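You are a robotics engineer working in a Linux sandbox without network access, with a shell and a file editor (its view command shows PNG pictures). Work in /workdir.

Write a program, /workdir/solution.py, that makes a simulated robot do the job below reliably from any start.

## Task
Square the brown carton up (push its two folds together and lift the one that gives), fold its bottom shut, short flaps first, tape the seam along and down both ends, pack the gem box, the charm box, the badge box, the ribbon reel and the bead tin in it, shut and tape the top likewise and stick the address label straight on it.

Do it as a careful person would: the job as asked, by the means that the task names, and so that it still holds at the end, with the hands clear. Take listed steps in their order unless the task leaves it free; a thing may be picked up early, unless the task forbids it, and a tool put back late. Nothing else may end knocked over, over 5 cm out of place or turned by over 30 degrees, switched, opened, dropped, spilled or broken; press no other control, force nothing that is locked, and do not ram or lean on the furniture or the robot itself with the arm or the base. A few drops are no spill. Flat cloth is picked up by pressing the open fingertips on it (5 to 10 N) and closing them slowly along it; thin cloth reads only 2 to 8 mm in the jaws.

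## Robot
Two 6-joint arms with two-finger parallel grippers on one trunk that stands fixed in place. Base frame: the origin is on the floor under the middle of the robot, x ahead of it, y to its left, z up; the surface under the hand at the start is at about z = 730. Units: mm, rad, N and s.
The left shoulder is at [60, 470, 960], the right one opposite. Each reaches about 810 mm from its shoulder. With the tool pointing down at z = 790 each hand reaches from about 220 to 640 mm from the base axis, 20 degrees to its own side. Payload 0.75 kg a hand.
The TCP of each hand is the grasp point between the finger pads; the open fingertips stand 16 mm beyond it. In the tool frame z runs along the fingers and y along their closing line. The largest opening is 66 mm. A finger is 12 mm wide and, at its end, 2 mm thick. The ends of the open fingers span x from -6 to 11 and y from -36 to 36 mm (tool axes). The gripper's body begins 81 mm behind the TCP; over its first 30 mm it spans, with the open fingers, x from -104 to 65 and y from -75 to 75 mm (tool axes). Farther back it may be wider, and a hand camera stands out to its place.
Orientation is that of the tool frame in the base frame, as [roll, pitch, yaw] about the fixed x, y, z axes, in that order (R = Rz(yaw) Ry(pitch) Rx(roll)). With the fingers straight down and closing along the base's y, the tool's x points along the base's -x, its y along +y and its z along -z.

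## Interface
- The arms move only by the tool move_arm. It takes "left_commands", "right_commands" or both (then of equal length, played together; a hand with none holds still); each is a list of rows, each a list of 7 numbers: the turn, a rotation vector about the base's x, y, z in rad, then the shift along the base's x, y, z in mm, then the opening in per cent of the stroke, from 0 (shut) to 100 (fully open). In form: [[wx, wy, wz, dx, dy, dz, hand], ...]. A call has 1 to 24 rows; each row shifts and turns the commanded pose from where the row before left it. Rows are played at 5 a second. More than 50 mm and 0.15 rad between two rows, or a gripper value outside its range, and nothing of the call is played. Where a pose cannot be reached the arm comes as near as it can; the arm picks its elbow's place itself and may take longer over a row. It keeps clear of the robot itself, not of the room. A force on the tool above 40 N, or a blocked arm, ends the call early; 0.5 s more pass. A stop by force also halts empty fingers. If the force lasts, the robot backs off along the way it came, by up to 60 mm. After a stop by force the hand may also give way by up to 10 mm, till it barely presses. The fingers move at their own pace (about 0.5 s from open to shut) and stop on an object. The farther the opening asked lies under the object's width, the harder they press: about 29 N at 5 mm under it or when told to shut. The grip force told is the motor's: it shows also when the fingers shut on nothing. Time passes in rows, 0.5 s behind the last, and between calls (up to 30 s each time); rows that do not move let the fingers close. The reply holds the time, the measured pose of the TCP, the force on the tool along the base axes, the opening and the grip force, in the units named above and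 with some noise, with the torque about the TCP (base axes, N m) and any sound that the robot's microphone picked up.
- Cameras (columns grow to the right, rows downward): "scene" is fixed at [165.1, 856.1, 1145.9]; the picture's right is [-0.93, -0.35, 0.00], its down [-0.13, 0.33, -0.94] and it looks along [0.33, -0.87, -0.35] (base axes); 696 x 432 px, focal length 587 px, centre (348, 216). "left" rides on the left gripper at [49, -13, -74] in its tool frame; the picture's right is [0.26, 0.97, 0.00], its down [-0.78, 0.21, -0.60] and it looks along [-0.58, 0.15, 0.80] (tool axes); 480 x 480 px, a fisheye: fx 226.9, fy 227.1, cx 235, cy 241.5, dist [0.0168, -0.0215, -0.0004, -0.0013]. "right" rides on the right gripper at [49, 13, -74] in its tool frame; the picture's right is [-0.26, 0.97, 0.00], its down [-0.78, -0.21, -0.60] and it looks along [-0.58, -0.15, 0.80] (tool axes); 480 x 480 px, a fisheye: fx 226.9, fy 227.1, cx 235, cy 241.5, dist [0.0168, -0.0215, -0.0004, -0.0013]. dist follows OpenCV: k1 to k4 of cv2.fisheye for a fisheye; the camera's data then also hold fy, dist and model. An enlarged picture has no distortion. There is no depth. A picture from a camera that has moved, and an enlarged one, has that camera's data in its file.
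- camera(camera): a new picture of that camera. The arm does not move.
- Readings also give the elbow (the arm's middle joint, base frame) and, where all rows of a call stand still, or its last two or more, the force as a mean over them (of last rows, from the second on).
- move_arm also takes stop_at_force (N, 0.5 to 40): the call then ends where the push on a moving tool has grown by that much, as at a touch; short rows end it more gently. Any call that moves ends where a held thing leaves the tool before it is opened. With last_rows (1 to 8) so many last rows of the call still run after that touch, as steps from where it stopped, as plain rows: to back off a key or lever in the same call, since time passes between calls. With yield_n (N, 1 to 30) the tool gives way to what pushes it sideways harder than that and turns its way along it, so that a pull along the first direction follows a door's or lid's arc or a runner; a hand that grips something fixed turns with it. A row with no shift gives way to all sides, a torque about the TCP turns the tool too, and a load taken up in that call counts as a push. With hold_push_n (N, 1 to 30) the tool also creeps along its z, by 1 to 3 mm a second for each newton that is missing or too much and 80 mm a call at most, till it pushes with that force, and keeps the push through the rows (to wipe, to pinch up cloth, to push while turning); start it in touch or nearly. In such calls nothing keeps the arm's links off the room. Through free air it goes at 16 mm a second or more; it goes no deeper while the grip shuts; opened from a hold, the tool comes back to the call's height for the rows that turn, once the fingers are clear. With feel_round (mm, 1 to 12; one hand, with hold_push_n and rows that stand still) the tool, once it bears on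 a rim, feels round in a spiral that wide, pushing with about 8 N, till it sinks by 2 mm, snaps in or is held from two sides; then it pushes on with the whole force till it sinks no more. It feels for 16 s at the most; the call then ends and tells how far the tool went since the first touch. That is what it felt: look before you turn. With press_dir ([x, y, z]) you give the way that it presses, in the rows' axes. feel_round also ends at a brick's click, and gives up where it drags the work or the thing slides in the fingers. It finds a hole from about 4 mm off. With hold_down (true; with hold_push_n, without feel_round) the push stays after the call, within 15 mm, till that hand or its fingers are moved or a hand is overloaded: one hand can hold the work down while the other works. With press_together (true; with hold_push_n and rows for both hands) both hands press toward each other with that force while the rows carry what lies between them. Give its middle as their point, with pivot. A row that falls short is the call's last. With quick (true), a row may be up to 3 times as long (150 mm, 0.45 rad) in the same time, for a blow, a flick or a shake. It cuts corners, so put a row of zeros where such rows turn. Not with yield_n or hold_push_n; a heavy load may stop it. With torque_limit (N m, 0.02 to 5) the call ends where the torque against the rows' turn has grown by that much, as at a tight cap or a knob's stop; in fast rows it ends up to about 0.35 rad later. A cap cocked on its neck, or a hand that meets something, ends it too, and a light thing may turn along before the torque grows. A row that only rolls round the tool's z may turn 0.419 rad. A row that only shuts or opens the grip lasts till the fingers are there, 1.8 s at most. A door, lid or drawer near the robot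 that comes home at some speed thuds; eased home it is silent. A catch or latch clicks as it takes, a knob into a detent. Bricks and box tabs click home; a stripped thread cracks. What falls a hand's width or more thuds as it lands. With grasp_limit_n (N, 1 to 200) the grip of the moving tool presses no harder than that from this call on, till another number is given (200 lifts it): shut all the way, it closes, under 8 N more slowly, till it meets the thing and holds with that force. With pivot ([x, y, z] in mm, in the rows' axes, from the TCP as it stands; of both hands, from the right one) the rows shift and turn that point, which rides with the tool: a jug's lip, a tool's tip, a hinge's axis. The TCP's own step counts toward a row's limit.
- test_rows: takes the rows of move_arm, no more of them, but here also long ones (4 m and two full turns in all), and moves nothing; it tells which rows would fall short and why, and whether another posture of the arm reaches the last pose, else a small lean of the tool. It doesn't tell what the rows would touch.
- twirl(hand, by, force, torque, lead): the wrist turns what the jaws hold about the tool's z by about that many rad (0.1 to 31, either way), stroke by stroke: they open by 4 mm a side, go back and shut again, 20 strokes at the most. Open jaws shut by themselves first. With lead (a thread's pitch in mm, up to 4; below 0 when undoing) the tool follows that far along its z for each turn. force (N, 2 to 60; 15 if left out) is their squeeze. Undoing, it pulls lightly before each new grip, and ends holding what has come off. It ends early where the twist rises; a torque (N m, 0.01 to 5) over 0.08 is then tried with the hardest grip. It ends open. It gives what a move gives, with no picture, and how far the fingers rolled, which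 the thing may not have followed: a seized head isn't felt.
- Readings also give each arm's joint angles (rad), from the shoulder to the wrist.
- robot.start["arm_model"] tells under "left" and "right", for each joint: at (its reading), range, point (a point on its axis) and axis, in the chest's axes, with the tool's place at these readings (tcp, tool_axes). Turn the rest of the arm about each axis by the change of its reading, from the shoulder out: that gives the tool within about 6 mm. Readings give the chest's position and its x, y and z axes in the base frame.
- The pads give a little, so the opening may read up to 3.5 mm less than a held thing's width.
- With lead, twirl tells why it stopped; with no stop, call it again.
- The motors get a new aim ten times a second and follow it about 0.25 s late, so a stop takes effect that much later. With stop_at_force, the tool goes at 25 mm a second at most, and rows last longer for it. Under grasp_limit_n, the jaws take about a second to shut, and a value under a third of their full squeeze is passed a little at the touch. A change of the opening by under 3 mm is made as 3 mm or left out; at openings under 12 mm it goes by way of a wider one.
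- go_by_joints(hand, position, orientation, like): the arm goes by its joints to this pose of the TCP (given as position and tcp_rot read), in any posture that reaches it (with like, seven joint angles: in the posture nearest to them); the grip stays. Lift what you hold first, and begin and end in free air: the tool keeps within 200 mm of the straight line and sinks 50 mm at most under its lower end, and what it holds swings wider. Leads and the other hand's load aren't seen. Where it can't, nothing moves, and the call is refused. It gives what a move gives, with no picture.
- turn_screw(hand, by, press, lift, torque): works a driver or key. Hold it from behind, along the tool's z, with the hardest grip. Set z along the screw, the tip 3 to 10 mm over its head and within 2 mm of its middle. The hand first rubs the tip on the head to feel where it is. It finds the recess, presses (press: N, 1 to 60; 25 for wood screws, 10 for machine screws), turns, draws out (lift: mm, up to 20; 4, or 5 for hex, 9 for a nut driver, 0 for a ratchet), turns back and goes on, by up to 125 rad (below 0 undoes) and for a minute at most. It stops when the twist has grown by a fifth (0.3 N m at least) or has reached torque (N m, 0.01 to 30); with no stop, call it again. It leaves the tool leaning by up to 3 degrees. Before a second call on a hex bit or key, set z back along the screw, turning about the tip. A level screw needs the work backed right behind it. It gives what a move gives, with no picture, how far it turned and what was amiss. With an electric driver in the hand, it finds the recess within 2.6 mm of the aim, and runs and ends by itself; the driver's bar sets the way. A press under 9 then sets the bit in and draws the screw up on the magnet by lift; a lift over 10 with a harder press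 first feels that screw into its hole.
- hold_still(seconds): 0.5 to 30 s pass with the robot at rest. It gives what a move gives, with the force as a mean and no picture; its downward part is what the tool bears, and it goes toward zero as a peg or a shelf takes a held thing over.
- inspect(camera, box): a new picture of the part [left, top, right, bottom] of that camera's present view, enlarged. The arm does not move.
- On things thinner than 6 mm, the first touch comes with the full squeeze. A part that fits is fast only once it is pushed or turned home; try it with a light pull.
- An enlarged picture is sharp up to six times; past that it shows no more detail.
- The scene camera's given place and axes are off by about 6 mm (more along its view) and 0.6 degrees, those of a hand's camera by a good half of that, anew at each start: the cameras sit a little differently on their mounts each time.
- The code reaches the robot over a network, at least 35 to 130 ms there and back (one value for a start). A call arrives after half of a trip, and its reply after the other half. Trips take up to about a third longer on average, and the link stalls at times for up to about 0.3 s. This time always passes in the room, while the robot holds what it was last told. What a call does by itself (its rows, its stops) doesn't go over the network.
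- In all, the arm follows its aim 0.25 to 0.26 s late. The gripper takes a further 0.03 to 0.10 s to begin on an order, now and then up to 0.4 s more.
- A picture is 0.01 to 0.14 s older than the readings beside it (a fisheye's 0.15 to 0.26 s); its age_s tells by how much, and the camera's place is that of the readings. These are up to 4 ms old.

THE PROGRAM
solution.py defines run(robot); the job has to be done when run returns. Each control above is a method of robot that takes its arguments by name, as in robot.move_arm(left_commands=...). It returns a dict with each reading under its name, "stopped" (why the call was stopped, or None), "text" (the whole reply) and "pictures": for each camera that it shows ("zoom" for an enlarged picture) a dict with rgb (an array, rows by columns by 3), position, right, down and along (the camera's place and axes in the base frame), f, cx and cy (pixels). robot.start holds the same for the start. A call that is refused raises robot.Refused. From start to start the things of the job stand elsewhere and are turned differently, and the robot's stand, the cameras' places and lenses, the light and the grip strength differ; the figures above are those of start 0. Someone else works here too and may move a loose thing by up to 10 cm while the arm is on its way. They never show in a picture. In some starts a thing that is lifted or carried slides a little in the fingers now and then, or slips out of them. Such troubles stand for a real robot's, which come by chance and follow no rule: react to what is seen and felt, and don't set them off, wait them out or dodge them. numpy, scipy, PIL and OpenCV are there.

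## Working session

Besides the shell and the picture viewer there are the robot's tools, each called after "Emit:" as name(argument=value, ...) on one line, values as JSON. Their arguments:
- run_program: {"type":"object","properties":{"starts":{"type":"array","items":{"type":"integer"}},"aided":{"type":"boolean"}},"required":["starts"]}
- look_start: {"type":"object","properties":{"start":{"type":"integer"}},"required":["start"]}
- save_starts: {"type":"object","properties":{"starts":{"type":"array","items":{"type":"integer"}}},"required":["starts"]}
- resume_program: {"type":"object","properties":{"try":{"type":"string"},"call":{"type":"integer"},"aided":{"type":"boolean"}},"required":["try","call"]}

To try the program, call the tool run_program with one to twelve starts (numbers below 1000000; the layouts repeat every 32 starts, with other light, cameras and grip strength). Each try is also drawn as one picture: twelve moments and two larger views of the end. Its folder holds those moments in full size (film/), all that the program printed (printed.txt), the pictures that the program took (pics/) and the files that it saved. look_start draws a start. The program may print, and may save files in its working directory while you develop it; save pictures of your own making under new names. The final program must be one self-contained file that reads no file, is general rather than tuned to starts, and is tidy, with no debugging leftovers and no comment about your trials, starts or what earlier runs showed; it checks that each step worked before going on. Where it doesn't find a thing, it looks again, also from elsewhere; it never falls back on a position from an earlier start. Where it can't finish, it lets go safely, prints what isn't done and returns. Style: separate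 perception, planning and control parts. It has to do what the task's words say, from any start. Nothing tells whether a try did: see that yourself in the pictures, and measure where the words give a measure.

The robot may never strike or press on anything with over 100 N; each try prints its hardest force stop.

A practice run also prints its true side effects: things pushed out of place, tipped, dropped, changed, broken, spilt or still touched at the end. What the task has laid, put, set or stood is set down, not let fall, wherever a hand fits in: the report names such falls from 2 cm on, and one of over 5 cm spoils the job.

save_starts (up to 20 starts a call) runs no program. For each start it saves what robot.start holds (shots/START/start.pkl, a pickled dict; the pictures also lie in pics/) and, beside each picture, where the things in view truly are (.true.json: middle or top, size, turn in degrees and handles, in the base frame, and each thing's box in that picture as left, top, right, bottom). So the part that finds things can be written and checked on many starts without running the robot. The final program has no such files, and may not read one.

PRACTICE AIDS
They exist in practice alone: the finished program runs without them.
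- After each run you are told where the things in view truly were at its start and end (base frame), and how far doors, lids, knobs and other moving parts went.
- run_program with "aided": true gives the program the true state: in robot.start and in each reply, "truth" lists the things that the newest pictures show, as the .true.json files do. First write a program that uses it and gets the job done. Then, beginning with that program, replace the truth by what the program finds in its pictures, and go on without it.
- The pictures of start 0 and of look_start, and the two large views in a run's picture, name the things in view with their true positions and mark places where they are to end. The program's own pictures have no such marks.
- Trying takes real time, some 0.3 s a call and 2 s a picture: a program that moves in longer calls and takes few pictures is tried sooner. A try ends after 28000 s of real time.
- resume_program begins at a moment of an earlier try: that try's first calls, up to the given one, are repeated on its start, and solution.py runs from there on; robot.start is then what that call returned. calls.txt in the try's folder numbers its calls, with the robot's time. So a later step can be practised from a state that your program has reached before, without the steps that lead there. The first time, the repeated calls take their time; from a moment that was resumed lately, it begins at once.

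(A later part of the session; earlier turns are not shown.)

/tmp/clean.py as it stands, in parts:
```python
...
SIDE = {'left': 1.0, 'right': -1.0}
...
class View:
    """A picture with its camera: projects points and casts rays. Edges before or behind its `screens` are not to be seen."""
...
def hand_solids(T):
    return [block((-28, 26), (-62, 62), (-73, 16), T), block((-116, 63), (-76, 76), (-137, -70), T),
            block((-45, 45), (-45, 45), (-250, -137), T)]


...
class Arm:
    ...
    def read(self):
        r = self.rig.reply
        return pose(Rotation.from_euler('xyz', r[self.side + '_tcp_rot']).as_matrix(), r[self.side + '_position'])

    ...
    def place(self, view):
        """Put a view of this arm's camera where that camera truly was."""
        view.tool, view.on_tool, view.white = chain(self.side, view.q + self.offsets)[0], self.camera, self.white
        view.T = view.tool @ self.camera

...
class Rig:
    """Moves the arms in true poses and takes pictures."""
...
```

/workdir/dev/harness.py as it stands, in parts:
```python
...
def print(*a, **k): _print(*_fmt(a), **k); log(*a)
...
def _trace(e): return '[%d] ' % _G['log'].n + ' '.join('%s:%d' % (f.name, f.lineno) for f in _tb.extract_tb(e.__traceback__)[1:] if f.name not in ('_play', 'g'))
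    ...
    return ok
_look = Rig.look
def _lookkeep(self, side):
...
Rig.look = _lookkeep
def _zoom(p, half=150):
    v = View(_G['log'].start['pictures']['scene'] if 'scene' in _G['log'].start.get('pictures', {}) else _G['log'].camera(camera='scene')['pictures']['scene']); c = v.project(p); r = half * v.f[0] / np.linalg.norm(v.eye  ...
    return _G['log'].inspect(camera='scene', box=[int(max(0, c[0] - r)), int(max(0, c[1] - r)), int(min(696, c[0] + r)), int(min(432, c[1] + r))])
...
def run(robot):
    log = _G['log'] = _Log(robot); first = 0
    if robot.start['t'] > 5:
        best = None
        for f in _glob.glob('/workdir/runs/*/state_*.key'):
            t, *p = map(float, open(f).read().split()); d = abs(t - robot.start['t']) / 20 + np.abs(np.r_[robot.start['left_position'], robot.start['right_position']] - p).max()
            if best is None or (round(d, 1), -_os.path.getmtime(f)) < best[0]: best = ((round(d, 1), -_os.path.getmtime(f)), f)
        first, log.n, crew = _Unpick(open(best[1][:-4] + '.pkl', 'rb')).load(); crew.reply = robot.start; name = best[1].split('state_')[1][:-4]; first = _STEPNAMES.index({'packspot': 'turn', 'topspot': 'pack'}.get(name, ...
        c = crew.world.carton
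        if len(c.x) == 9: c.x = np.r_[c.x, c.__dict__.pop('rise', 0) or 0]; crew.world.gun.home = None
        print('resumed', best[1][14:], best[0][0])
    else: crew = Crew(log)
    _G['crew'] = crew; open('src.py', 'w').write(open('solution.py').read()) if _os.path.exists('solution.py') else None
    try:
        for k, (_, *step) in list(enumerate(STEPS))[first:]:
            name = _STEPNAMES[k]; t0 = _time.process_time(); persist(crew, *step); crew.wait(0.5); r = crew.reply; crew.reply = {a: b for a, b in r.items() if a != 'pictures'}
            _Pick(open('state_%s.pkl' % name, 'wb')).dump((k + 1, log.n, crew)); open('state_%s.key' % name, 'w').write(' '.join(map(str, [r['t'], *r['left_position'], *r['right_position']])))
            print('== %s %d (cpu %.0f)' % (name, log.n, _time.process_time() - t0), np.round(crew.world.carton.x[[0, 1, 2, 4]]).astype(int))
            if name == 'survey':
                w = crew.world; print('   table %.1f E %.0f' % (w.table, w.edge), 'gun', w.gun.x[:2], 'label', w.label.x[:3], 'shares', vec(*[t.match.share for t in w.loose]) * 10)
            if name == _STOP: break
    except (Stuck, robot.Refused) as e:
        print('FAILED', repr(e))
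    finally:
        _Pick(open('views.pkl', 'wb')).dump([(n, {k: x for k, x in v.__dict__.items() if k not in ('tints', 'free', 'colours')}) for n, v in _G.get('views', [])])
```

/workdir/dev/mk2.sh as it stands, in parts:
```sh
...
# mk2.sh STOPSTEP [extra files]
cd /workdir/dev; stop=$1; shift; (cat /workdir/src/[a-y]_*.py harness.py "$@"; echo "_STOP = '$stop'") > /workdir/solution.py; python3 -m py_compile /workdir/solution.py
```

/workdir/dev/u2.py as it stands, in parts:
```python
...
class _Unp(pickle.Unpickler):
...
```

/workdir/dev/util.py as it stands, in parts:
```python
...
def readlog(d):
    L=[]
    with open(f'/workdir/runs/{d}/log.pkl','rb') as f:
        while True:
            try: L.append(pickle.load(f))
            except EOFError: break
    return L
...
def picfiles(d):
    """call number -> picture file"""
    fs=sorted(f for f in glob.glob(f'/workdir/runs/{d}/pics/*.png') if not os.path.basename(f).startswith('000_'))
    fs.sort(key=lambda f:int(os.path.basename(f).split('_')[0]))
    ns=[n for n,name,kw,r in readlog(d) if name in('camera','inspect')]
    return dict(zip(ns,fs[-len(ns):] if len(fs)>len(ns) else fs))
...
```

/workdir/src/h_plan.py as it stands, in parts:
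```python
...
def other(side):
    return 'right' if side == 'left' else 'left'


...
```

Emit:
run_program(starts=[2,29,10,15,23,4], aided=true)

```text
start 2: the simulator could not run this start; take another

start 29: the simulator could not run this start; take another

start 10: the simulator could not run this start; take another

start 15: the simulator could not run this start; take another

start 23: the simulator could not run this start; take another

start 4: the program ran to its end; ended at 282 s after 159 calls; force stops 0; side effects: none; picture: runs/092_start4/film.png
truly, at the start (base frame, mm): brown carton middle [427.0, 111.0, 732.0], turned -94.0 degrees; gem box middle [463.0, 371.0, 744.0], turned 110.0 degrees; brown carton inside top [387.0, 113.0, 808.0], turned -94.0 degrees; charm box middle [310.0, 347.0, 745.0], turned -115.0 degrees; badge box middle [704.0, 374.0, 742.0], turned 48.0 degrees; ribbon reel middle [297.0, 439.0, 744.0], turned 98.0 degrees; bead tin middle [558.0, 297.0, 743.0], turned 119.0 degrees; address label middle [407.0, -413.0, 805.0], turned -87.0 degrees; brown carton back bottom flap middle [333.0, -34.0, 741.0], turned to 0.0 degrees (shut 90.0, open 0.0); brown carton back wall middle [417.0, -39.0, 741.0], turned to 178.0 degrees (shut 90.0, open 0.0); brown carton front bottom flap middle [343.0, 116.0, 732.0], turned to 0.0 degrees (shut 90.0, open 0.0); brown carton left bottom flap middle [349.0, 151.0, 738.0], turned to 0.0 degrees (shut 90.0, open 0.0); brown carton back top flap middle [501.0, -44.0, 741.0], turned to 0.0 degrees (shut 90.0, open 0.0); brown carton left wall middle [429.0, 146.0, 738.0], turned to 2.0 degrees (shut 90.0, open 0.0); red tape gun middle [449.0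, -231.0, 759.0], turned 2.0 degrees; brown carton front top flap middle [510.0, 105.0, 732.0], turned to 0.0 degrees (shut 90.0, open 0.0)
truly, at the end (base frame, mm): brown carton middle [469.0, 142.0, 732.0], turned -97.0 degrees; gem box middle [463.0, 371.0, 744.0], turned 110.0 degrees; brown carton inside top [430.0, 147.0, 808.0], turned -97.0 degrees; charm box middle [310.0, 347.0, 745.0], turned -115.0 degrees; badge box middle [704.0, 374.0, 742.0], turned 48.0 degrees; ribbon reel middle [297.0, 439.0, 744.0], turned 98.0 degrees; bead tin middle [558.0, 297.0, 743.0], turned 119.0 degrees; address label middle [407.0, -413.0, 805.0], turned -87.0 degrees; label feeder middle [433.0, -412.0, 767.0], turned -87.0 degrees; red tape gun middle [449.0, -231.0, 759.0], turned 2.0 degrees
truly, parts that move: brown carton back bottom flap turns from 90 (shut) to 0 (open) degrees: 0 at the start, 0 to 0 on the way, 0 at the end; brown carton back wall turns from 90 (shut) to 0 (open) degrees: 178 at the start, 178 to 178 on the way, 178 at the end; brown carton front bottom flap turns from 90 (shut) to 0 (open) degrees: 0 at the start, 0 to 0.1 on the way, 0.1 at the end; brown carton left bottom flap turns from 90 (shut) to 0 (open) degrees: 0 at the start, 0 to 0 on the way, 0 at the end; brown carton back top flap turns from 90 (shut) to 0 (open) degrees: 0 at the start, 0 to 0 on the way, 0 at the end; brown carton left wall turns from 90 (shut) to 0 (open) degrees: 2 at the start, 2 to 2 on the way, 2 at the end; brown carton front top flap turns from 90 (shut) to 0 (open) degrees: 0 at the start, 0 to 0.1 on the way, 0.1 at the end; brown carton right wall turns from 90 (shut) to 0 (open) degrees: 2 at the start, 2 to 2 on the way, 2 at the end
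== survey 79 (cpu 11) [424 114  -3   2]
   table 731.8 E 239 gun [ 451.1 -228. ] label [ 411.2 -412.2    3.8] shares [ 7.7  9.4  9.7  9.6  9.2  8.8 10.   9.6]
   [101] STOP left hand out of reach, approached as far as the arm can: row 16 (row 16: the arm would meet the robot's body; short by 9.0 mm and <square_carton:1985 open_folds:1961 go:1732>
a move ended early; backing off
     at [101] square_carton:1985 open_folds:1961 fly:1743 go:1732 swing:1694
   [118] STOP left hand out of reach, approached as far as the arm can: row 16 (row 16: the arm would meet the robot's body; short by 9.0 mm and <square_carton:1985 open_folds:1961 go:1732>
a move ended early; backing off
     at [118] square_carton:1985 open_folds:1961 fly:1743 go:1732 swing:1694
   [135] STOP left hand out of reach, approached as far as the arm can: row 16 (row 16: the arm would meet the robot's body; short by 13.0 mm an <square_carton:1985 open_folds:1961 go:1732>
a move ended early; backing off
     at [135] square_carton:1985 open_folds:1961 fly:1743 go:1732 swing:1694
   [152] STOP left hand out of reach, approached as far as the arm can: row 16 (row 16: the arm would meet the robot's body; short by 11.0 mm an <square_carton:1985 open_folds:1961 go:1732>
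a move ended early; backing off
     at [152] square_carton:1985 open_folds:1961 fly:1743 go:1732 swing:1694
FAILED Stuck('a move ended early')
```

```bash
cd /workdir; ls -lt runs | head -8; ls -la runs/092_start4 | head -20; free -m; df -h /workdir /tmp | cat; ps aux --sort=-rss | head -12 | cut -c1-200; dmesg 2>/dev/null | tail; ls -lt /tmp | head -20; cat /sys/fs/cgroup/memory.events /sys/fs/cgroup/memory.peak /sys/fs/cgroup/memory.max 2>/dev/null
```

```text
total 420
drwxr-xr-x 4 agent agent 4096 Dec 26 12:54 092_start2
drwxr-xr-x 4 agent agent 4096 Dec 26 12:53 092_start29
drwxr-xr-x 4 agent agent 4096 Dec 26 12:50 092_start10
drwxr-xr-x 4 agent agent 4096 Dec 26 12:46 092_start15
drwxr-xr-x 4 agent agent 4096 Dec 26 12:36 092_start23
drwxr-xr-x 4 agent agent 4096 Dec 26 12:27 092_start4
drwxr-xr-x 4 agent agent 4096 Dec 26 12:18 091_start20
total 25272
drwxr-xr-x   4 agent agent     4096 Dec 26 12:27 .
drwxr-xr-x 107 agent agent     4096 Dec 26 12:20 ..
-rw-r--r--   1 agent agent     3189 Jan  1  1970 calls.txt
drwxr-xr-x   2 agent agent     4096 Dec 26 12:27 film
-rw-r--r--   1 agent agent  1334941 Jan  1  1970 film.png
-rw-r--r--   1 agent agent   713255 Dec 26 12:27 log.pkl
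-rw-r--r--   1 agent agent     2235 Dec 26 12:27 log.txt
drwxr-xr-x   2 agent agent     4096 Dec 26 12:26 pics
-rw-r--r--   1 agent agent     1390 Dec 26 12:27 printed.txt
-rw-r--r--   1 agent agent   112811 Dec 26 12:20 solution.py
-rw-r--r--   1 agent agent   112811 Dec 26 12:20 src.py
-rw-r--r--   1 agent agent       44 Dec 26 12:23 state_survey.key
-rw-r--r--   1 agent agent     8660 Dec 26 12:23 state_survey.pkl
-rw-r--r--   1 agent agent 23543840 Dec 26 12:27 views.pkl
               total        used        free      shared  buff/cache   available
Mem:            3984         319        3721          13         137        3665
Swap:              0           0           0
Filesystem      Size  Used Avail Use% Mounted on
/dev/vda        252G  3.5G   78G   5% /
/dev/vda        252G  3.5G   78G   5% /
USER       PID %CPU %MEM    VSZ   RSS TTY      STAT START   TIME COMMAND
root         1  0.2  0.3  66128 13956 ?        S<Ll 01:56   1:54 /process_api --firecracker-init --addr 0.0.0.0:2024 --max-ws-buffer-size 32768 --block-local-connections --log-vsock-port 5002 --contro
agent    11031  0.0  0.1   7112  4236 ?        R    13:38   0:00 ps aux --sort=-rss
agent      447  0.0  0.0   6084  3596 ?        Ss   01:56   0:00 bash /dev/fd/3
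agent    11033  0.0  0.0   7696  3420 ?        S    13:38   0:00 cut -c1-200
agent    11021  0.0  0.0   6084  3332 ?        S    13:38   0:00 bash /dev/fd/3
agent    11032  0.0  0.0   7696  3232 ?        S    13:38   0:00 head -12
agent    11022  0.0  0.0   5824  2908 ?        S    13:38   0:00 bash /dev/fd/3
root       446  0.0  0.0   5552  1084 ?        Sl   01:56   0:01 line_io_tools/binary_backend --uid 1000 --gid 1000 --startup-timeout 60 --env {"AWS_CA_BUNDLE": "/etc/ssl/certs/ca-certificates.crt", "
root         2  0.0  0.0      0     0 ?        S    01:56   0:00 [kthreadd]
root         3  0.0  0.0      0     0 ?        S    01:56   0:00 [pool_workqueue_release]
total 6728
drwx------ 3 agent agent    4096 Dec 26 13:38 bash_jobs.1000
drwx--x--x 2 root  root     4096 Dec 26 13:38 bash_tool_b9739328-2995-4e90-90cc-4ddc7bb74e18
-rw-r--r-- 1 agent agent  104779 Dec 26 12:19 clean.py
-rw-r--r-- 1 agent agent    2575 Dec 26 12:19 e.py
-rw-r--r-- 1 agent agent     597 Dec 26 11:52 p1a.txt
-rw-r--r-- 1 agent agent     599 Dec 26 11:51 p1b.txt
drwxr-xr-x 2 agent agent    4096 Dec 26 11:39 src_088
-rw-r--r-- 1 agent agent 2384348 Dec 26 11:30 a.png
-rw-r--r-- 1 agent agent  223136 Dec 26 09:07 cal2_069_start20.pkl
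-rw-r--r-- 1 agent agent  204872 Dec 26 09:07 cal2_069_start15.pkl
-rw-r--r-- 1 agent agent  197456 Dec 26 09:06 cal2_069_start10.pkl
-rw-r--r-- 1 agent agent  212600 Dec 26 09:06 cal2_069_start3.pkl
-rw-r--r-- 1 agent agent  384278 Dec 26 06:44 pairs_069_start10.pkl
-rw-r--r-- 1 agent agent  345718 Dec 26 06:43 pairs_069_start20.pkl
-rw-r--r-- 1 agent agent  212600 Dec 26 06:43 cal_069_start3.pkl
-rw-r--r-- 1 agent agent  197456 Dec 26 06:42 cal_069_start10.pkl
-rw-r--r-- 1 agent agent 1464847 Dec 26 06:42 b.png
-rw-r--r-- 1 agent agent  204872 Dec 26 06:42 cal_069_start15.pkl
-rw-r--r-- 1 agent agent  223136 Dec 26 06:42 cal_069_start20.pkl
```

```bash
cd /workdir; for s in 2 29 10 15 23; do echo "--- $s"; ls -l --time-style=full-iso runs/092_start$s | awk '{print $5,substr($7,1,8),$9}' | tr '\n' ';'; echo; tail -4 runs/092_start$s/log.txt | cut -c1-200; done
```

```text
--- 2
  ;3228407 13:22:51 log.pkl;11045 13:38:08 log.txt;12288 13:22:44 pics;1311 12:54:10 printed.txt;112811 12:20:46 solution.py;112811 12:20:47 src.py;43 12:54:00 state_pack.key;10919 12:54:00 state_pack.pkl;43 12:27:07 state_square.key;9621 12:27:07 state_square.pkl;43 12:28:11 state_stand.key;9626 12:28:11 state_stand.pkl;44 12:23:38 state_survey.key;8481 12:23:38 state_survey.pkl;42 12:44:03 state_tape.key;10521 12:44:03 state_tape.pkl;41 12:46:02 state_turn.key;10632 12:46:02 state_turn.pkl;
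[670] carton [379  27 135 732  86   1  -1  -1   3  47] 0.81 err [ 6.3 -1.   2.2] 0.4 | BBF=90 BTF=0 BW=88 FBF=90 FTF=0 LBF=90 LTF=-0 LW=92 RBF=90 RTF=-0 RW=92
[670] spot [435 -60 144  62  54  26  36  44  49  21  25  56]
[670] carry right 59.16
[685] carton [435 -59 145 732  86  -2  -1   0   3  47] 0.86 err [ 5.4 -1.1  2.1] 0.5 | BBF=90 BTF=0 BW=88 FBF=90 FTF=0 LBF=90 LTF=-0 LW=92 RBF=90 RTF=-0 RW=92
--- 29
  ;3222480 13:25:48 log.pkl;11403 12:54:42 log.txt;12288 12:54:16 pics;1455 12:54:41 printed.txt;112811 12:20:04 solution.py;112811 12:20:05 src.py;42 12:53:58 state_pack.key;10953 12:53:58 state_pack.pkl;42 12:27:28 state_square.key;9617 12:27:28 state_square.pkl;44 12:28:31 state_stand.key;9631 12:28:31 state_stand.pkl;42 12:23:26 state_survey.key;9507 12:23:26 state_survey.pkl;42 12:44:03 state_tape.key;10563 12:44:03 state_tape.pkl;44 12:45:59 state_turn.key;10595 12:45:59 state_turn.pkl;
[679] == pack 679 (cpu 4) [407  47 135  89]
[686] carton [408  44 135 731  87   0  -1  -1   2  47] 0.90 err [ 5.1 -3.3 -0.2] -0.6 | BBF=90 BTF=-0 BW=88 FBF=90 FTF=-0 LBF=90 LTF=-0 LW=92 RBF=90 RTF=-0 RW=92
[686] spot [425 -60 144 102  16  18  48  34  57  22  23  59]
[686] carry right 29.58
--- 10
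  ;3416165 13:24:35 log.pkl;9666 12:55:11 log.txt;12288 13:24:11 pics;1223 12:52:07 printed.txt;112811 12:20:09 solution.py;112811 12:20:10 src.py;43 12:50:08 state_pack.key;10633 12:50:08 state_pack.pkl;40 12:32:11 state_square.key;9626 12:32:11 state_square.pkl;43 12:33:16 state_stand.key;9631 12:33:16 state_stand.pkl;44 12:23:10 state_survey.key;9092 12:23:10 state_survey.pkl;42 12:40:13 state_tape.key;10223 12:40:13 state_tape.pkl;41 12:41:58 state_turn.key;10347 12:41:58 state_turn.pkl;
[715] carton [414   5 146 728  89  90  90  90  91  47] 0.73 err [ 8.7  0.7 -1.9] -0.5 | BBF=90 BTF=90 BW=89 FBF=90 FTF=90 LBF=90 LTF=90 LW=91 RBF=90 RTF=90 RW=91
[718] tape gun [ 467 -181    0  727] 0.98 err [10.5  1.7] -0.2
[722] tape gun [ 465 -182    0  729] 0.78 err [8.7 1. ] 0.2
[726] gun width 21.8
--- 15
  ;3085648 12:54:41 log.pkl;10015 12:54:29 log.txt;12288 12:54:41 pics;1636 12:53:27 printed.txt;112811 12:20:10 solution.py;112811 12:20:11 src.py;42 12:27:10 state_square.key;9626 12:27:10 state_square.pkl;43 12:28:02 state_stand.key;9632 12:28:02 state_stand.pkl;44 12:23:10 state_survey.key;9489 12:23:10 state_survey.pkl;42 12:44:00 state_tape.key;10494 12:44:00 state_tape.pkl;44 12:46:01 state_turn.key;10645 12:46:01 state_turn.pkl;
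[658] NOT SEEN gem box
[661] NOT SEEN gem box
[664] NOT SEEN gem box
[667] NOT SEEN gem box
--- 23
  ;2776051 12:53:42 log.pkl;8301 12:53:42 log.txt;12288 12:53:42 pics;1614 12:53:27 printed.txt;112811 12:20:02 solution.py;112811 12:20:02 src.py;42 12:27:00 state_square.key;9622 12:27:00 state_square.pkl;43 12:28:09 state_stand.key;9631 12:28:09 state_stand.pkl;42 12:23:22 state_survey.key;9591 12:23:22 state_survey.pkl;41 12:34:25 state_tape.key;10284 12:34:25 state_tape.pkl;43 12:36:10 state_turn.key;10351 12:36:10 state_turn.pkl;
[584]      at [584] pack_item:2285 take_item:2257 find:1816
[588] the charm box cannot be made out; backing off
[588]      at [588] pack:2306 persist:1919 pack_item:2285 take_item:2257 find:1816
[596] carton [377   2 143 729  87   0   0   2   2  47] 0.92 err [ 1.5  3.7 -2.4] 0.2 | BBF=90 BTF=1 BW=88 FBF=90 FTF=1 LBF=90 LTF=1 LW=92 RBF=90 RTF=-1 RW=92
```

```bash
cd /workdir; for s in 2 29 10 15 23; do echo "--- $s"; cat runs/092_start$s/printed.txt | cut -c1-170; grep -E "^\[[0-9]+\] (40|95) " runs/092_start$s/log.txt | cut -c1-130; done
```

```text
--- 2
== survey 79 (cpu 10) [441  44   4   2]
   table 731.2 E 295 gun [ 503.4 -280.8] label [ 608.4 -438.3    8.3] shares [9.6 9.6 9.6 9.1 9.  9.  9.5 9.8]
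== square 138 (cpu 3) [483  54   1  91]
spot [425 -60 144  52  49  47  41  43  37  39  54  58  46  36]
== stand 161 (cpu 4) [405 -45 145  82]
   short [1.8 4.7 1.1] [-8.1  1.2  0.2]
spot [425 -60 144  52  49  47  41  43  37  39  54  58  46  36]
   gun 0.9 [-5.7 -1.5  4. ]
   tape + + + + + + + + + + + + + 99 100 99 98 125 126 123 119
   tape + + + + + + + + + + + + + 99 100 99 99 137 132 133 132
   gun 0.78 [-8.8  0.5 11.2]
   tape + + + + + + + + 150 140 131 116 110 98 103 112 109 138 116 116 117
   tape + + + + + + + + + 142 131 116 110 100 104 112 109 146 129 132 130
   gun 0.76 [-9.2 -1.2  9.8]
   tape + + + + + + + + + + + 144 138 138 134 134 137 131 114 114 116
   tape + + + + + + + + + + + 144 139 138 135 134 137 145 124 125 131
== tape 441 (cpu 5) [431 -82 149  93]
turn [440.8 -36.7] 12.48
== turn 473 (cpu 4) [441 -37  48  89]
spot [375  30 135  25  26  24  59  26]
   in gem b 7 True [ 3.8  0.3 -2. ]
   in charm 6 True [-3.1  2.1  0.5]
   in badge 10 True [-0.7  0.3 -1.2]
   in ribbo 6 True [-1.3  0.1 -0.4]
   in bead  9 True [ 1.7 -0.4  1.6]
== pack 664 (cpu 4) [379  27 135  86]
spot [435 -60 144  62  54  26  36  44  49  21  25  56]
[166] 40 [363.0, -110.0, 851.0] -39.0 90 BBF=-2 BW=84 FBF=-1 LBF=36 LTF=-0 LW=96 RBF=33 RW=96
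[169] 95 [361.0, -111.0, 851.0] -38.0 90 BBF=-2 BW=88 FBF=-2 LBF=99 LTF=-0 LW=92 RBF=102 RTF=0 RW=92
--- 29
== survey 91 (cpu 11) [468  37   5   2]
   table 729.8 E 245 gun [ 450.8 -285.9] label [ 398.7 -441.3    1.2] shares [ 9.7  9.6  9.   9.8 10.   9.3  9.9  7.7]
== square 170 (cpu 4) [481 106   7  92]
spot [415 -60 144  92  24  39  50  49  45  40  51  65  29  36]
== stand 191 (cpu 2) [418 -60 143  92]
   short [2.2 7.2 1.3] [-9.4  1.8  2.3]
   [204] STOP stopped in row 2 (left hand): the held thing left the tool <shut_carton:2233 fold_short_flaps:2082>
   gun 0.92 [  9.4  -0.8 -14.7]
   tape + + + + + + + + + + + + 98 100 + + + 130 138 141 143
   tape + + + + + + + + + + + + 98 100 + + + 144 144 141 146
   gun 0.91 [ 13.2  -0.7 -14.9]
   tape + + + + + + + + + + 135 124 109 98 109 113 113 140 133 134 132
   tape + + + + + + + + + + 144 126 109 101 113 113 113 148 141 142 140
   gun 0.93 [  6.9  -0.7 -14.3]
   tape + + + + + + 149 136 116 104 104 100 99 99 103 101 101 131 116 120 122
   tape + + + + + + + 147 125 111 104 100 99 99 103 103 103 + 148 144 133
Not done well: the tape does not show all along the seam and down both ends
== tape 459 (cpu 5) [415 -86 144  93]
turn [425.1 -41.1] 18.19
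== turn 490 (cpu 1) [424 -39  58  89]
spot [405  45 135 105  35  21  55  27]
   in gem b 6 True [ 2.3  1.3 -0.2]
   in charm 6 True [-2.5  2.2  0.7]
   in badge 11 True [-3.9  0.3 -0.4]
   in ribbo 6 True [-0.5 -1.9  0.4]
   in bead  9 True [1.1 0.8 2.2]
== pack 679 (cpu 4) [407  47 135  89]
spot [425 -60 144 102  16  18  48  34  57  22  23  59]
[199] 40 [457.0, 6.0, 851.0] 141.0 90 BBF=-2 BW=84 FBF=-2 LBF=33 LW=97 RBF=35 RTF=-0 RW=96
[202] 95 [461.0, 1.0, 851.0] 142.0 90 BBF=-2 BW=88 FBF=-2 LBF=99 LW=92 RBF=100 RTF=-0 RW=92
--- 10
== survey 79 (cpu 11) [449 168  -1   2]
   table 728.1 E 249 gun [ 458.8 -179.6] label [ 513.4 -346.7   17.9] shares [9.3 9.5 9.5 7.8 9.9 9.5 9.6 8.7]
the lower layer was not felt; backing off
     at [163] square_carton:1985 open_folds:1965 pin_ledge:1953
== square 273 (cpu 8) [487 170  -3  91]
spot [385   0 148  58  12  15  38  53  25  41  55  86  15  34]
== stand 293 (cpu 8) [387  -4 149  85]
spot [385   0 148  58  12  15  38  53  25  41  55  86  15  34]
   short [ 3.5  5.3 -1.2] [-9.6  2.  -0.1]
   [306] STOP stopped in row 3 (right hand): the held thing left the tool <shut_carton:2233 fold_short_flaps:2082>
spot [385   0 148  58  12  15  38  53  25  41  55  86  15  34]
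   gun 0.98 [ 12.3  -0.7 -10.4]
   tape + + + + + + + + + + + + + + + + + 140 137 132 130
== tape 428 (cpu 13) [388  -6 149  92]
turn [397.8  39.4] 17.86
== turn 459 (cpu 1) [398  39  60  90]
   in gem b 6 True [ 3.   0.5 -1.4]
spot [420  30 135 116  25  43  40]
   in charm 6 True [-1.4 -2.  -0. ]
   in badge 8 True [-0.4 -0.2 -0.8]
   in ribbo 6 True [-0.2 -1.2  0.3]
   in bead  9 True [-0.  -0.4  2.1]
== pack 640 (cpu 3) [421  31 135  90]
spot [415  15 148  88   7   7  64  24  12  14  34  82]
   short [3.3 5.1 0.5] [-5.9  0.7  2.3]
[301] 40 [343.0, -74.0, 851.0] -36.0 90 BBF=-2 BW=84 FBF=-1 LBF=35 LTF=0 LW=96 RBF=33 RW=96
[304] 95 [342.0, -75.0, 851.0] -34.0 90 BBF=-2 BW=88 FBF=-2 LBF=105 LTF=0 LW=92 RBF=100 RW=92
[670] 40 [452.0, 74.0, 777.0] -35.0 90 BBF=90 BTF=-0 BW=89 FTF=1 LTF=37 LW=91 RBF=90 RTF=37 RW=91
[673] 95 [452.0, 74.0, 777.0] -35.0 90 BBF=90 BTF=-0 BW=89 FTF=1 LTF=100 LW=91 RBF=90 RTF=96 RW=91
--- 15
== survey 79 (cpu 10) [419 -18   0   2]
   table 730.0 E 249 gun [ 457.  -380.4] label [ 471.1 -539.3   -0.3] shares [8.8 9.7 9.5 8.8 8.9 8.4 9.4 8.3]
== square 158 (cpu 3) [494 -21 -10  91]
spot [425 -60 144  98  50  47  22  43  37  39  53  58  22  37]
== stand 178 (cpu 1) [419 -51 145  85]
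   short [2.7 4.7 2.7] [-8.4  1.1  3.9]
   [190] STOP stopped in row 1 (left hand): the held thing left the tool <shut_carton:2233 fold_short_flaps:2082>
   gun 0.93 [-2.3 -1.   4.5]
   tape + + + + + + + + + + + + 105 99 99 100 99 126 126 127 129
   tape + + + + + + + + + + + + 105 99 99 100 100 137 136 136 137
   gun 0.92 [-0.4 -0.8 -0.7]
   tape + + + + + + 145 117 112 105 100 101 101 100 100 101 101 140 111 115 114
   tape + + + + + + 149 135 115 106 102 101 101 100 100 101 101 140 130 131 131
   gun 0.88 [ 4.2 -0.9 -1.5]
   tape + + + 139 126 116 107 102 101 101 101 100 103 101 102 101 101 137 113 113 117
   tape + + + + 136 118 110 104 102 102 101 101 103 101 102 101 101 137 122 124 127
Not done well: the tape does not show all along the seam and down both ends
== tape 456 (cpu 5) [416 -82 148  90]
turn [425.8 -17. ] 12.86
== turn 489 (cpu 2) [429 -17  55  90]
spot [330 -30 105  26  20  17  34  22]
   [520] STOP stopped in row 3 (left hand): the held thing left the tool <pack:2306 pack_item:2285 take_item:2269>
the grip was lost; backing off
     at [520] pack_item:2285 take_item:2269 fingers:1655
the gem box is nowhere to be seen; backing off
     at [581] pack_item:2285 take_item:2257 find:1812 seek:1804
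the gem box is nowhere to be seen; backing off
     at [639] pack_item:2285 take_item:2257 find:1812 seek:1804
[185] 40 [369.0, -119.0, 851.0] -39.0 90 BBF=-1 BW=85 FBF=-1 LBF=35 LTF=-0 LW=95 RBF=34 RW=95
[188] 95 [367.0, -119.0, 851.0] -38.0 90 BBF=-2 BW=88 FBF=-2 LBF=98 LTF=-0 LW=92 RBF=96 RW=92
--- 23
== survey 85 (cpu 12) [412  -3 -14   2]
   table 728.2 E 241 gun [ 454. -377.] label [369.7 207.5  27.2] shares [ 9.1  9.8  5.6  9.6  9.6  9.6 10.   9.9]
== square 145 (cpu 3) [468  13  -6  89]
spot [425 -60 144 106  38  48  22  44  38  38  53  59  21  36]
== stand 169 (cpu 3) [442 -71 145  78]
   short [2.3 4.3 1.8] [-9.2  3.   0.4]
   [179] STOP stopped in row 2 (left hand): the held thing left the tool <shut_carton:2233 fold_short_flaps:2082>
   gun 0.98 [-5.8 -0.4  3.6]
   tape + + + + + + + + + + + + + + + + + + + + +
== tape 285 (cpu 2) [439 -86 140  93]
turn [469.1 -81.1] 8.88
== turn 317 (cpu 7) [468 -79  59  88]
spot [375   0 105  79  22  23  32 -12]
   in gem b 6 False [0. 0. 0.]
spot [375   0 142  79  22  50  52  29]
   [418] STOP left hand out of reach, approached as far as the arm can: row 1 (row 1: the arm can't take that pose from this posture; short by 0 <pack:2306 pack_item:2296
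a move ended early; backing off
     at [418] pack_item:2296 fingers:1655
   [425] STOP stopped in row 8 (left hand): the force on the tool passed its limit at 42 N (the readings are from after the stop) <pack:2306>
spot [375   0 142  79  22  50  52  30]
the charm box is nowhere to be seen; backing off
     at [483] pack_item:2285 take_item:2257 find:1812 seek:1804
the charm box is nowhere to be seen; backing off
     at [544] pack_item:2285 take_item:2257 find:1812 seek:1804
the charm box cannot be made out; backing off
     at [584] pack_item:2285 take_item:2257 find:1816
the charm box cannot be made out; backing off
     at [588] pack:2306 persist:1919 pack_item:2285 take_item:2257 find:1816
[174] 40 [397.0, -142.0, 851.0] -39.0 90 BBF=-0 BW=86 FBF=-0 LBF=35 LW=94 RBF=38 RTF=0 RW=94
[177] 95 [396.0, -141.0, 851.0] -39.0 90 BBF=-2 BW=88 FBF=-2 LBF=98 LW=92 RBF=100 RTF=0 RW=92
```

```bash
cd /workdir; cat src/c_cam.py; cat dev/u2.py dev/vs.py
```

```text
# ---------------------------------------------------------------- perception: pictures
# hue and saturation beside the grey table, leeway of the hue, and the most saturation as a multiple
COLOURS = {'brown': (32, 0.28, 7, 1.8), 'orange': (30, 0.54, 8, 9), 'red': (3, 0.65, 6, 9), 'yellow': (55, 0.5, 6, 9),
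           'purple': (-85, 0.3, 18, 9), 'pink': (-17, 0.15, 15, 3.8), 'teal': (176, 0.3, 18, 9)}


class View:
    """A picture with its camera: projects points and casts rays. Edges before or behind its `screens` are not to be seen."""
    screens = ()

    def __init__(self, pic, T=None):
        self.pic = pic
        self.rgb = np.ascontiguousarray(pic['rgb'])
        self.h, self.w = self.rgb.shape[:2]
        self.f = vec(pic['f'], pic.get('fy', pic['f']))
        self.c = vec(pic['cx'], pic['cy'])
        self.dist = np.asarray(pic['dist'], float) if pic.get('model') == 'fisheye' else None
        if T is None:
            u, _, vt = np.linalg.svd(np.column_stack([pic['right'], pic['down'], pic['along']]))
            T = pose(u @ vt, pic['position'])
        self.T, self.tints = T, {}

    def moved(self, T):
        return View(self.pic, T)

    @property
    def eye(self):
        return self.T[:3, 3]

    def _bent(self, t):
        k, t2 = self.dist, t * t
        return t * (1 + t2 * (k[0] + t2 * (k[1] + t2 * (k[2] + t2 * k[3]))))

    def pixel_of(self, p):
        """Pixels of points given in the camera's own axes."""
        if self.dist is None:
            return p[..., :2] / np.maximum(p[..., 2:], 1e-3) * self.f + self.c - 0.5
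        r = np.maximum(np.hypot(p[..., 0], p[..., 1]), 1e-9)
        t = np.minimum(np.arctan2(r, p[..., 2]), 1.45)
        return p[..., :2] * (self._bent(t) / r)[..., None] * self.f + self.c - 0.5

    def project(self, pts):
        return self.pixel_of((np.asarray(pts, float) - self.eye) @ self.T[:3, :3])

    def own_rays(self, px):
        m = (np.asarray(px, float) + 0.5 - self.c) / self.f
        if self.dist is None:
            d = np.concatenate([m, np.ones_like(m[..., :1])], -1)
            return d / np.linalg.norm(d, axis=-1, keepdims=True)
        r = np.maximum(np.linalg.norm(m, axis=-1), 1e-9)
        grid = np.linspace(0, 1.45, 300)
        t = np.interp(r, self._bent(grid), grid)
        return np.concatenate([m * (np.sin(t) / r)[..., None], np.cos(t)[..., None]], -1)

    def rays(self, px):
        return self.own_rays(px) @ self.T[:3, :3].T

    def on_plane(self, px, point, normal=UP):
        d = self.rays(px)
        point = vec(0, 0, point) if np.isscalar(point) else point
        return self.eye + d * (((point - self.eye) @ normal) / (d @ normal))[..., None]

    def flattened(self, T, xs, ys):
        """The picture as it falls on the x-y plane of the pose T, and the pixel that each place comes from."""
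        X, Y = np.meshgrid(xs, ys, indexing='ij')
        px = self.project(apply(T, np.dstack([X, Y, np.zeros_like(X)]))).astype(np.float32)
        return cv2.remap(self.rgb, px, None, cv2.INTER_CUBIC), px

    def free(self):
        """1 where the picture shows the room, 0 at its rim and on the camera's own hand."""
        mask = np.zeros((self.h, self.w), np.uint8)
        cv2.circle(mask, tuple(np.round(self.c).astype(int).tolist()), 226, 1, -1)
        mask[390:] = 0
        own = self.moved(self.on_tool)
        for finger in finger_points(self.opening):
            px = np.vstack([own.project(finger), own.project(finger[-4:]) + (0, 200)])
            cv2.fillConvexPoly(mask, cv2.convexHull(px.astype(np.int32)), 0)
        return cv2.erode(mask, np.ones((13, 13))).astype(np.float32)

    def colours(self):
        """Brightness, and the colour as a complex number: its angle is the hue, its size the saturation."""
        r, g, b = cv2.split(cv2.GaussianBlur(self.rgb.astype(np.float32), (0, 0), 0.6) / self.white.astype(np.float32))
        total = r + g + b + 30
        return (r + g + b) / 3, (2 * r - g - b + 1.732j * (g - b)).astype(np.complex64) / total

    def tint(self, name):
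        """How much each pixel has of a colour, from 0 to 1."""
        if name not in self.tints:
            bright, colour = self.colours
            if name == 'white':
                plain = cv2.morphologyEx(bright, cv2.MORPH_CLOSE, np.ones((5, 5)))
                tint = plain / np.percentile(plain[self.free > 0], 97) * np.clip(1.2 - 3 * np.abs(colour), 0, 1)
            else:
                hue, saturation, leeway, most = COLOURS[name]
                c = colour * np.exp(-1j * math.radians(hue)) / saturation
                astray = np.abs(c.imag) - 0.1 - sn(leeway) * c.real
                tint = np.clip(c.real, 0, 3) * np.clip(1 - 5 * astray, 0, 1) * np.clip(4 * (most - c.real), 0, 1)
                if name == 'orange':
                    tint = np.clip(2.5 * tint - 1.5, 0, 1)
            self.tints[name] = tint.astype(np.float32)
        return self.tints[name]


def sample(image, px):
    px = np.asarray(px, np.float32)
    flat = px.reshape(-1, 2)
    padded = np.vstack([flat, np.zeros((-len(flat) % 1024 or 1024, 2), np.float32)]).reshape(-1, 1024, 2)
    values = cv2.remap(image, padded, None, cv2.INTER_LINEAR).reshape(padded.shape[0] * 1024, -1)[:len(flat)]
    return values.reshape(px.shape[:-1] + image.shape[2:])


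def find_edges(image, px, normals, reach):
    """How far along its normal from each pixel the image falls most steeply, and by how much it falls."""
    t = np.arange(-math.ceil(reach) - 2, math.ceil(reach) + 2.1, 0.5)
    profile = sample(image, px[:, None] + t[:, None] * normals[:, None])
    fall = ndimage.convolve1d(profile, vec(-1, -2, -2, 0, 2, 2, 1) / 5, axis=1)[:, 3:-3]
    t = t[3:-3]
    k = np.clip((fall * (1 - 0.3 * (t / t[-1]) ** 2)).argmax(1), 1, len(t) - 2)
    a, b, c = (fall[np.arange(len(k)), k + d] for d in (-1, 0, 1))
    peak = (b >= a - 0.02 * np.abs(b)) & (b >= c - 0.02 * np.abs(b))
    return t[k] + 0.25 * np.clip((a - c) / np.minimum(a - 2 * b + c, -1e-9), -2, 2), b * peak
import time,json,glob,pickle,os,sys
for _f in sorted(glob.glob('/workdir/src/[a-y]_*.py')): exec(compile(open(_f).read(),_f,'exec'))
exec('\n'.join(open('/workdir/dev/util.py').read().split('\n')[2:]).replace('def ortho','def ortho0').replace('def grid','def tile'))
np.set_printoptions(precision=2,suppress=True,linewidth=200)
def loadviews(run,name='survey'):
    ds,extra=pickle.load(open(f'/workdir/runs/{run}/{name}.pkl','rb')); out=[]
    for d in ds:
        v=View.__new__(View); v.__dict__.update(d); v.tints={}; out.append(v)
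    return out,extra
def calibrated(run):
    f=f'/tmp/cal2_{run}.pkl'; V,T=loadviews(run)
    if not os.path.exists(f): pickle.dump(calibrate(V),open(f,'wb'))
    c,marks,n=pickle.load(open(f,'rb')); T['marks']=marks
    for v in V: v.on_tool=c[v.side][1]; v.tool=chain(v.side,v.q+c[v.side][0])[0]; v.T=v.tool@v.on_tool
    for s in SIDE:
        W=[v for v in V if v.side==s]; w=table_white(W)
        for v in W: v.white=w
    return V,T,c
def overlay(v,parts,crop=None,s=3,step=4,base=None):
    im=cv2.resize(v.rgb if base is None else np.dstack([(np.clip(v.tint(base),0,1)*255).astype(np.uint8)]*3),None,fx=s,fy=s,interpolation=cv2.INTER_CUBIC); A=[]
    for col,so in parts.items():
        k,own,n=outline(v,so,step)
        if not len(k): continue
        px=(v.project(placed(so,k,own))+0.5)*s-0.5; A.append(px)
        for p in px: cv2.circle(im,tuple(np.round(p).astype(int).tolist()),1,(0,255,0),-1)
    if crop and A:
        A=np.vstack(A); c=((A.min(0)+A.max(0))/2).astype(int); c=np.clip(c,crop//2,480*s-crop//2); im=im[c[1]-crop//2:c[1]+crop//2,c[0]-crop//2:c[0]+crop//2]
    return im
class _Unp(pickle.Unpickler):
    def persistent_load(self,n): return None if n=='log' else globals()[n]
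    def find_class(self,m,n): return globals()[n] if n in globals() and not m.startswith(('numpy','scipy','builtins')) else super().find_class(m,n)
def state(run,step): return _Unp(open(f'/workdir/runs/{run}/state_{step}.pkl','rb')).load()[2]
def views(run):
    out={}
    for n,d in _Unp(open(f'/workdir/runs/{run}/views.pkl','rb')).load():
        v=View.__new__(View); v.__dict__.update(d); v.tints={}; out[n]=v
    return out
from u2 import *
V=views(sys.argv[1]); ns=[int(a) for a in sys.argv[3:]] or list(V)
print(list(V))
ims=[]
for n in ns:
    k=min(V,key=lambda m:abs(m-n)); im=V[k].rgb.copy(); cv2.putText(im,str(k),(5,20),0,0.7,(255,255,0),2); ims.append(im)
save(tile(ims,int(sys.argv[2])))
```

```bash
cd /workdir; cat dev/util.py | head -50; cat dev/r1.py; ls runs/092_start15/pics | head -8; ls runs/092_start15/pics | wc -l; grep -nE "roll|heard|gun" runs/092_start15/log.txt | head -48 | cut -d: -f2- | sed 's/ut_carton.*//' | tr '\n' '|' | cut -c1-2500
```

```text
import json,glob,pickle,os,sys
exec(open('/workdir/dev/kin.py').read()); exec(open('/workdir/dev/cam.py').read())
from PIL import Image
def loadpic(f):
    f=f[:-4] if f.endswith('.png') else f
    d=json.load(open(f+'.json')); d['rgb']=np.array(Image.open(f+'.png').convert('RGB')); return d
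def truth(i):
    T={}
    for c in ('scene','left','right'):
        for t in json.load(open(f'/workdir/shots/{i}/pics/000_{c}.true.json'))['things']: T[t['name']]=t
    return T
def save(im,f='/tmp/a.png'): Image.fromarray(im).save(f)
def grid(ims,cols):
    h=max(m.shape[0] for m in ims); w=max(m.shape[1] for m in ims)
    W=np.zeros((h*((len(ims)+cols-1)//cols),w*cols,3),np.uint8)
    for i,m in enumerate(ims):
        if m.ndim==2: m=np.dstack([m]*3)
        W[(i//cols)*h:(i//cols)*h+m.shape[0],(i%cols)*w:(i%cols)*w+m.shape[1]]=m
    return W
def poly(im,v,pts,col=(0,255,0),closed=True,s=1):
    pts=np.asarray(pts,float)
    if closed: pts=np.vstack([pts,pts[:1]])
    q=np.vstack([np.linspace(a,b,12) for a,b in zip(pts[:-1],pts[1:])])
    px=(v.project(q)+0.5)*s-0.5
    cv2.polylines(im,[np.round(px*16).astype(np.int32)],False,col,1,cv2.LINE_AA,4)
def readlog(d):
    L=[]
    with open(f'/workdir/runs/{d}/log.pkl','rb') as f:
        while True:
            try: L.append(pickle.load(f))
            except EOFError: break
    return L
def rpose(r,s): return pose(Rotation.from_euler('xyz',r[s+'_tcp_rot']).as_matrix(),r[s+'_position'])
def rq(r,s): return np.delete(r[s+'_joint angles'],2)
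def torques(s,r):
    T,pts,ax=chain(s,rq(r,s)); F=np.array(r[s+'_force']); M=np.array(r[s+'_torque'])
    return np.array([a@(np.cross((T[:3,3]-p)/1000,F)+M) for p,a in zip(pts,ax)])
np.set_printoptions(precision=3,suppress=True,linewidth=200)
def picfiles(d):
    """call number -> picture file"""
    fs=sorted(f for f in glob.glob(f'/workdir/runs/{d}/pics/*.png') if not os.path.basename(f).startswith('000_'))
    fs.sort(key=lambda f:int(os.path.basename(f).split('_')[0]))
    ns=[n for n,name,kw,r in readlog(d) if name in('camera','inspect')]
    return dict(zip(ns,fs[-len(ns):] if len(fs)>len(ns) else fs))
def ortho(v,z,xr,yr,s=2.0,gridstep=20):
    xs=np.arange(xr[1],xr[0],-1/s); ys=np.arange(yr[1],yr[0],-1/s)
    X,Y=np.meshgrid(xs,ys,indexing='ij'); P=np.dstack([X,Y,np.full_like(X,z)])
    px=v.project(P).astype(np.float32); im=cv2.remap(v.rgb,px[...,0],px[...,1],cv2.INTER_CUBIC)
    if gridstep:
        for x in np.arange(math.ceil(xr[0]/gridstep)*gridstep,xr[1],gridstep):
from u2 import *
run=sys.argv[1]; a,b=int(sys.argv[2]),int(sys.argv[3]); K=on_table(*map(float,sys.argv[4].split(',')))
c=state(run,'survey'); L=readlog(run)
for n,name,kw,r in L:
    if a<=n<=b and name in('move_arm','go_by_joints'):
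        out=[n]
        for s in SIDE:
            if s+'_commands' in kw:
                q=rq(r,s); T=chain(s,q+c.arm[s].offsets)[0]
                p=apply(inv(K)@T@GUN_HELD,Gun.ROLLER) if s=='right' else apply(inv(K)@T,TIP)
                out+=[s[0],len(kw[s+'_commands']),np.round(p-(0,0,TOP),1),np.round(np.array(r[s+'_force'])@K[:3,:3]),round(r[s+'_width'],1)]
        print(*out,[l for l in r['text'].split('\n') if l.startswith('heard')])
000_left.json
000_left.png
000_right.json
000_right.png
000_scene.json
000_scene.png
008_right.json
008_right.png
240
[79]    table 730.0 E 249 gun [ 457.  -380.4] label [ 471.1 -539.3   -0.3] shares [8.8 9.7 9.5 8.8 8.9 8.4 9.4 8.3]|[235] tape gun [ 458 -380    2  729] 0.95 err [8.8 0.7] -0.1|[240] tape gun [ 456 -381    1  730] 0.80 err [ 6.8 -0. ] -0.5|[245] gun width 21.9|[249]    gun 0.93 [-2.3 -1.   4.5]|[251]    roll (-140, -48, 0) [-2.1 -4.2  3.3]|[255]    [255] heard: rip |[255]    roll (-124, -48, 0) [16.3 -3.4  3.3]|[256]    [256] heard: rip |[256]    roll (-124, -12, 2) [16.  -0.6 -2.6]|[257]    roll (-100, 24, 22) [2.4 0.1 1.4]|[258]    [258] heard: rip |[258]    roll (-100, 12, 22) [ 4.2  6.1 -3.3]|[259]    [259] heard: rip |[259]    roll (-45, 12, 22) [-3.6  8.2 -2.9]|[262]    [262] heard: rip, rip |[262]    roll (0, 12, 26.0) [-4.7  6.4 -2.5]|[263]    [263] heard: rip, rip |[263]    roll (50, 12, 31.0) [-1.8  5.8 -2.6]|[264]    [264] heard: rip, rip |[264]    roll (100, 12, 36.0) [-2.2  5.  -2.6]|[269]    roll (130, -12, 63) [ 2.1 -0.3  4.8]|[270]    roll (124, -12, 63) [-11.3  -0.1   1.1]|[271]    roll (124, -48, 56) [-13.   -1.1   1.2]|[272]    roll (134, -48, 56) [2.3 1.4 5.5]|[273]    roll (124, -48, 56) [-13.   -0.2   1. ]|[274]    roll (124, -12, 63) [-14.1   0.4  -1.3]|[275]    roll (134, -12, 63) [ 2.5 -2.5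  4.7]|[276]    roll (135, 40, 40) [-0.7 -0.4  0.3]|[280]    [280] heard: snap n:2237 tape_seam:2209 go:1732>|[314] tape gun [ 463 -382    2  728] 0.97 err [9.1 0.5] -0.5|[319] tape gun [ 462 -382    1  730] 0.79 err [7.8 0.3] -0.6|[324] gun width 21.9|[328]    gun 0.92 [-0.4 -0.8 -0.7]|[330]    roll (-140, -48, 0) [-0.4 -3.   3.2]|[334]    [334] heard: rip |[334]    roll (-124, -48, 0) [13.1 -4.4 -0.3]|[335]    [335] heard: rip |[335]    roll (-124, -12, 2) [14.9 -2.5 -4.8]|[336]    roll (-100, 24, 22) [-2.7 -3.6  0.9]|[337]    [337] heard: rip |[337]    roll (-100, 12, 22) [ 0.3  4.3 -2.7]|[338]    [338] heard: rip, rip |[338]    roll (-45, 12, 22) [-5.   6.9 -2.5]|[341]    [341] heard: rip, rip |[341]    roll (0, 12, 26.0) [-7.6  6.2 -3.1]|[342]    [342] heard: rip, rip, rip |[342]    roll (50, 12, 31.0) [-6.6  4.3 -3. ]|
```

```bash
cd /workdir/dev; python3 - <<'EOF'
s=open('harness.py').read()
i=s.index("_look = Rig.look"); j=s.index("def _zoom")
s=s[:i]+s[j:]
i=s.index("    finally:")
s=s[:i]+"    finally:\n        import resource; globals()['log']('rss', resource.getrusage(resource.RUSAGE_SELF).ru_maxrss // 1024)\n"
s=s.replace("    except (Stuck, robot.Refused) as e:\n        print('FAILED', repr(e))\n","    except (Stuck, robot.Refused) as e:\n        print('FAILED', repr(e))\n    except Exception as e:\n        print('CRASH', repr(e), _trace(e))\n")
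open('harness.py','w').write(s)
s=open('u2.py').read()
i=s.index("def views(run)")
s=s[:i]+'''def anystate(run):
    f=sorted(glob.glob(f'/workdir/runs/{run}/state_*.pkl')) or sorted(glob.glob('/workdir/runs/*_%s/state_*.pkl'%run.split('_')[1]))[-1:]
    return _Unp(open(f[0],'rb')).load()[2]
class views:
    def __init__(self,run):
        self.c=anystate(run); self.f=picfiles(run); self.L={n:(kw,r) for n,name,kw,r in readlog(run) if name=='camera' and kw['camera'] in SIDE and n in self.f}
    def __iter__(self): return iter(self.L)
    def __getitem__(self,n):
        kw,r=self.L[n]; side=kw['camera']; self.c.reply=r; arm=self.c.arm[side]; p=dict(r['pictures'][side]); p['rgb']=np.array(Image.open(self.f[n]).convert('RGB'))
        v=View(p); v.side,v.q,v.opening=side,arm.q,arm.width; arm.place(v); v.screens=[self.c.world.aisle]+hand_solids(self.c.arm[other(side)].at); v.truth={t['name']:t for t in r.get('truth',[])}; return v
'''
open('u2.py','w').write(s)
EOF
python3 vs.py 092_start15 3 288 291 294 297 300 370 | cut -c1-600; grep -n "carton \[" ../runs/092_start15/log.txt | sed -n 5,12p | cut -c1-170
```

```text
[7, 10, 13, 16, 19, 22, 25, 28, 31, 34, 37, 40, 44, 47, 50, 53, 56, 59, 62, 65, 68, 71, 74, 77, 82, 86, 95, 98, 154, 157, 174, 177, 198, 202, 229, 232, 235, 240, 249, 286, 290, 293, 296, 299, 302, 308, 311, 314, 319, 328, 369, 373, 376, 379, 385, 388, 391, 396, 404, 445, 449, 452, 455, 482, 488, 501, 504, 507, 510, 514, 530, 533, 536, 539, 542, 545, 548, 551, 554, 557, 560, 563, 566, 569, 572, 575, 578, 581, 588, 591, 594, 597, 600, 603, 606, 609, 612, 615, 618, 621, 624, 627, 630, 633, 636, 639, 646, 649, 652, 655, 658, 661, 664, 667, 670]
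20:[202] carton [418 -56 140 731  89  85  85  -2   2 121] 0.76 err [8.3 1.8 0.6] -0.7 | BBF=-1 BTF=0 BW=90 FBF=-1 FTF=1 LBF=89 LTF=-0 LW=90 RBF=89 RTF=-0 RW=90
27:[232] carton [417 -60 140 730  92  90  90  91  90 121] 0.59 err [9.7 3.8 0. ] -0.6 | BBF=90 BTF=-2 BW=89 FBF=90 FTF=1 LBF=91 LTF=-0 LW=91 RBF=91 RTF=-0 RW=90
57:[290] carton [411 -72 145 731  91  90  90  89  87 121] 0.65 err [8.  2.4 0.6] -1.0 | BBF=90 BTF=-2 BW=89 FBF=90 FTF=2 LBF=90 LTF=-0 LW=91 RBF=90 RTF=-0 RW=91
61:[311] carton [413 -72 145 730  91  90  91  85  87 121] 0.76 err [9.7 3.3 0.1] -0.8 | BBF=90 BTF=-1 BW=89 FBF=90 FTF=2 LBF=90 LTF=-0 LW=91 RBF=90 RTF=-0 RW=91
94:[388] carton [416 -82 148 730  90  90  91  85  87 121] 0.77 err [ 9.5  2.7 -0.2] -1.1 | BBF=90 BTF=-0 BW=89 FBF=90 FTF=2 LBF=90 LTF=-0 LW=91 RBF=90 RTF=-0 RW=91
132:[488] carton [429 -17  55 730  90   0  -1   0   0  47] 0.75 err [10.   1.4 -0.4] -0.5 | BBF=90 BTF=0 BW=90 FBF=90 FTF=-0 LBF=90 LTF=-0 LW=91 RBF=90 RTF=-0 RW=90
136:[504] carton [329 -28 105 730  88  -4   0   1  -1  47] 0.76 err [7.4 3.9 0.3] 0.2 | BBF=90 BTF=0 BW=90 FBF=90 FTF=0 LBF=90 LTF=-0 LW=90 RBF=90 RTF=-0 RW=90
142:[533] carton [327 -30 106 731  88   1  -3   1  -2  47] 0.73 err [5.3 1.5 0.6] 1.5 | BBF=90 BTF=0 BW=90 FBF=90 FTF=0 LBF=90 LTF=-0 LW=90 RBF=90 RTF=-0 RW=90Traceback (most recent call last):
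  File "/workdir/dev/vs.py", line 6, in <module>
    k=min(V,key=lambda m:abs(m-n)); im=V[k].rgb.copy(); cv2.putText(im,str(k),(5,20),0,0.7,(255,255,0),2); ims.append(im)
                                       ~^^^
  File "/workdir/dev/u2.py", line 42, in __getitem__
    v=View(p); v.side,v.q,v.opening=side,arm.q,arm.width; arm.place(v); v.screens=[self.c.world.aisle]+hand_solids(self.c.arm[other(side)].at); v.truth={t['name']:t for t in r.get('truth',[])}; return v
                                         ^^^^^
  File "/workdir/src/k_ctl.py", line 31, in q
    told = np.delete(self.rig.reply[self.side + '_joint angles'], 2)
                     ~~~~~~~~~~~~~~^^^^^^^^^^^^^^^^^^^^^^^^^^^^^
KeyError: 'left_joint angles'
```

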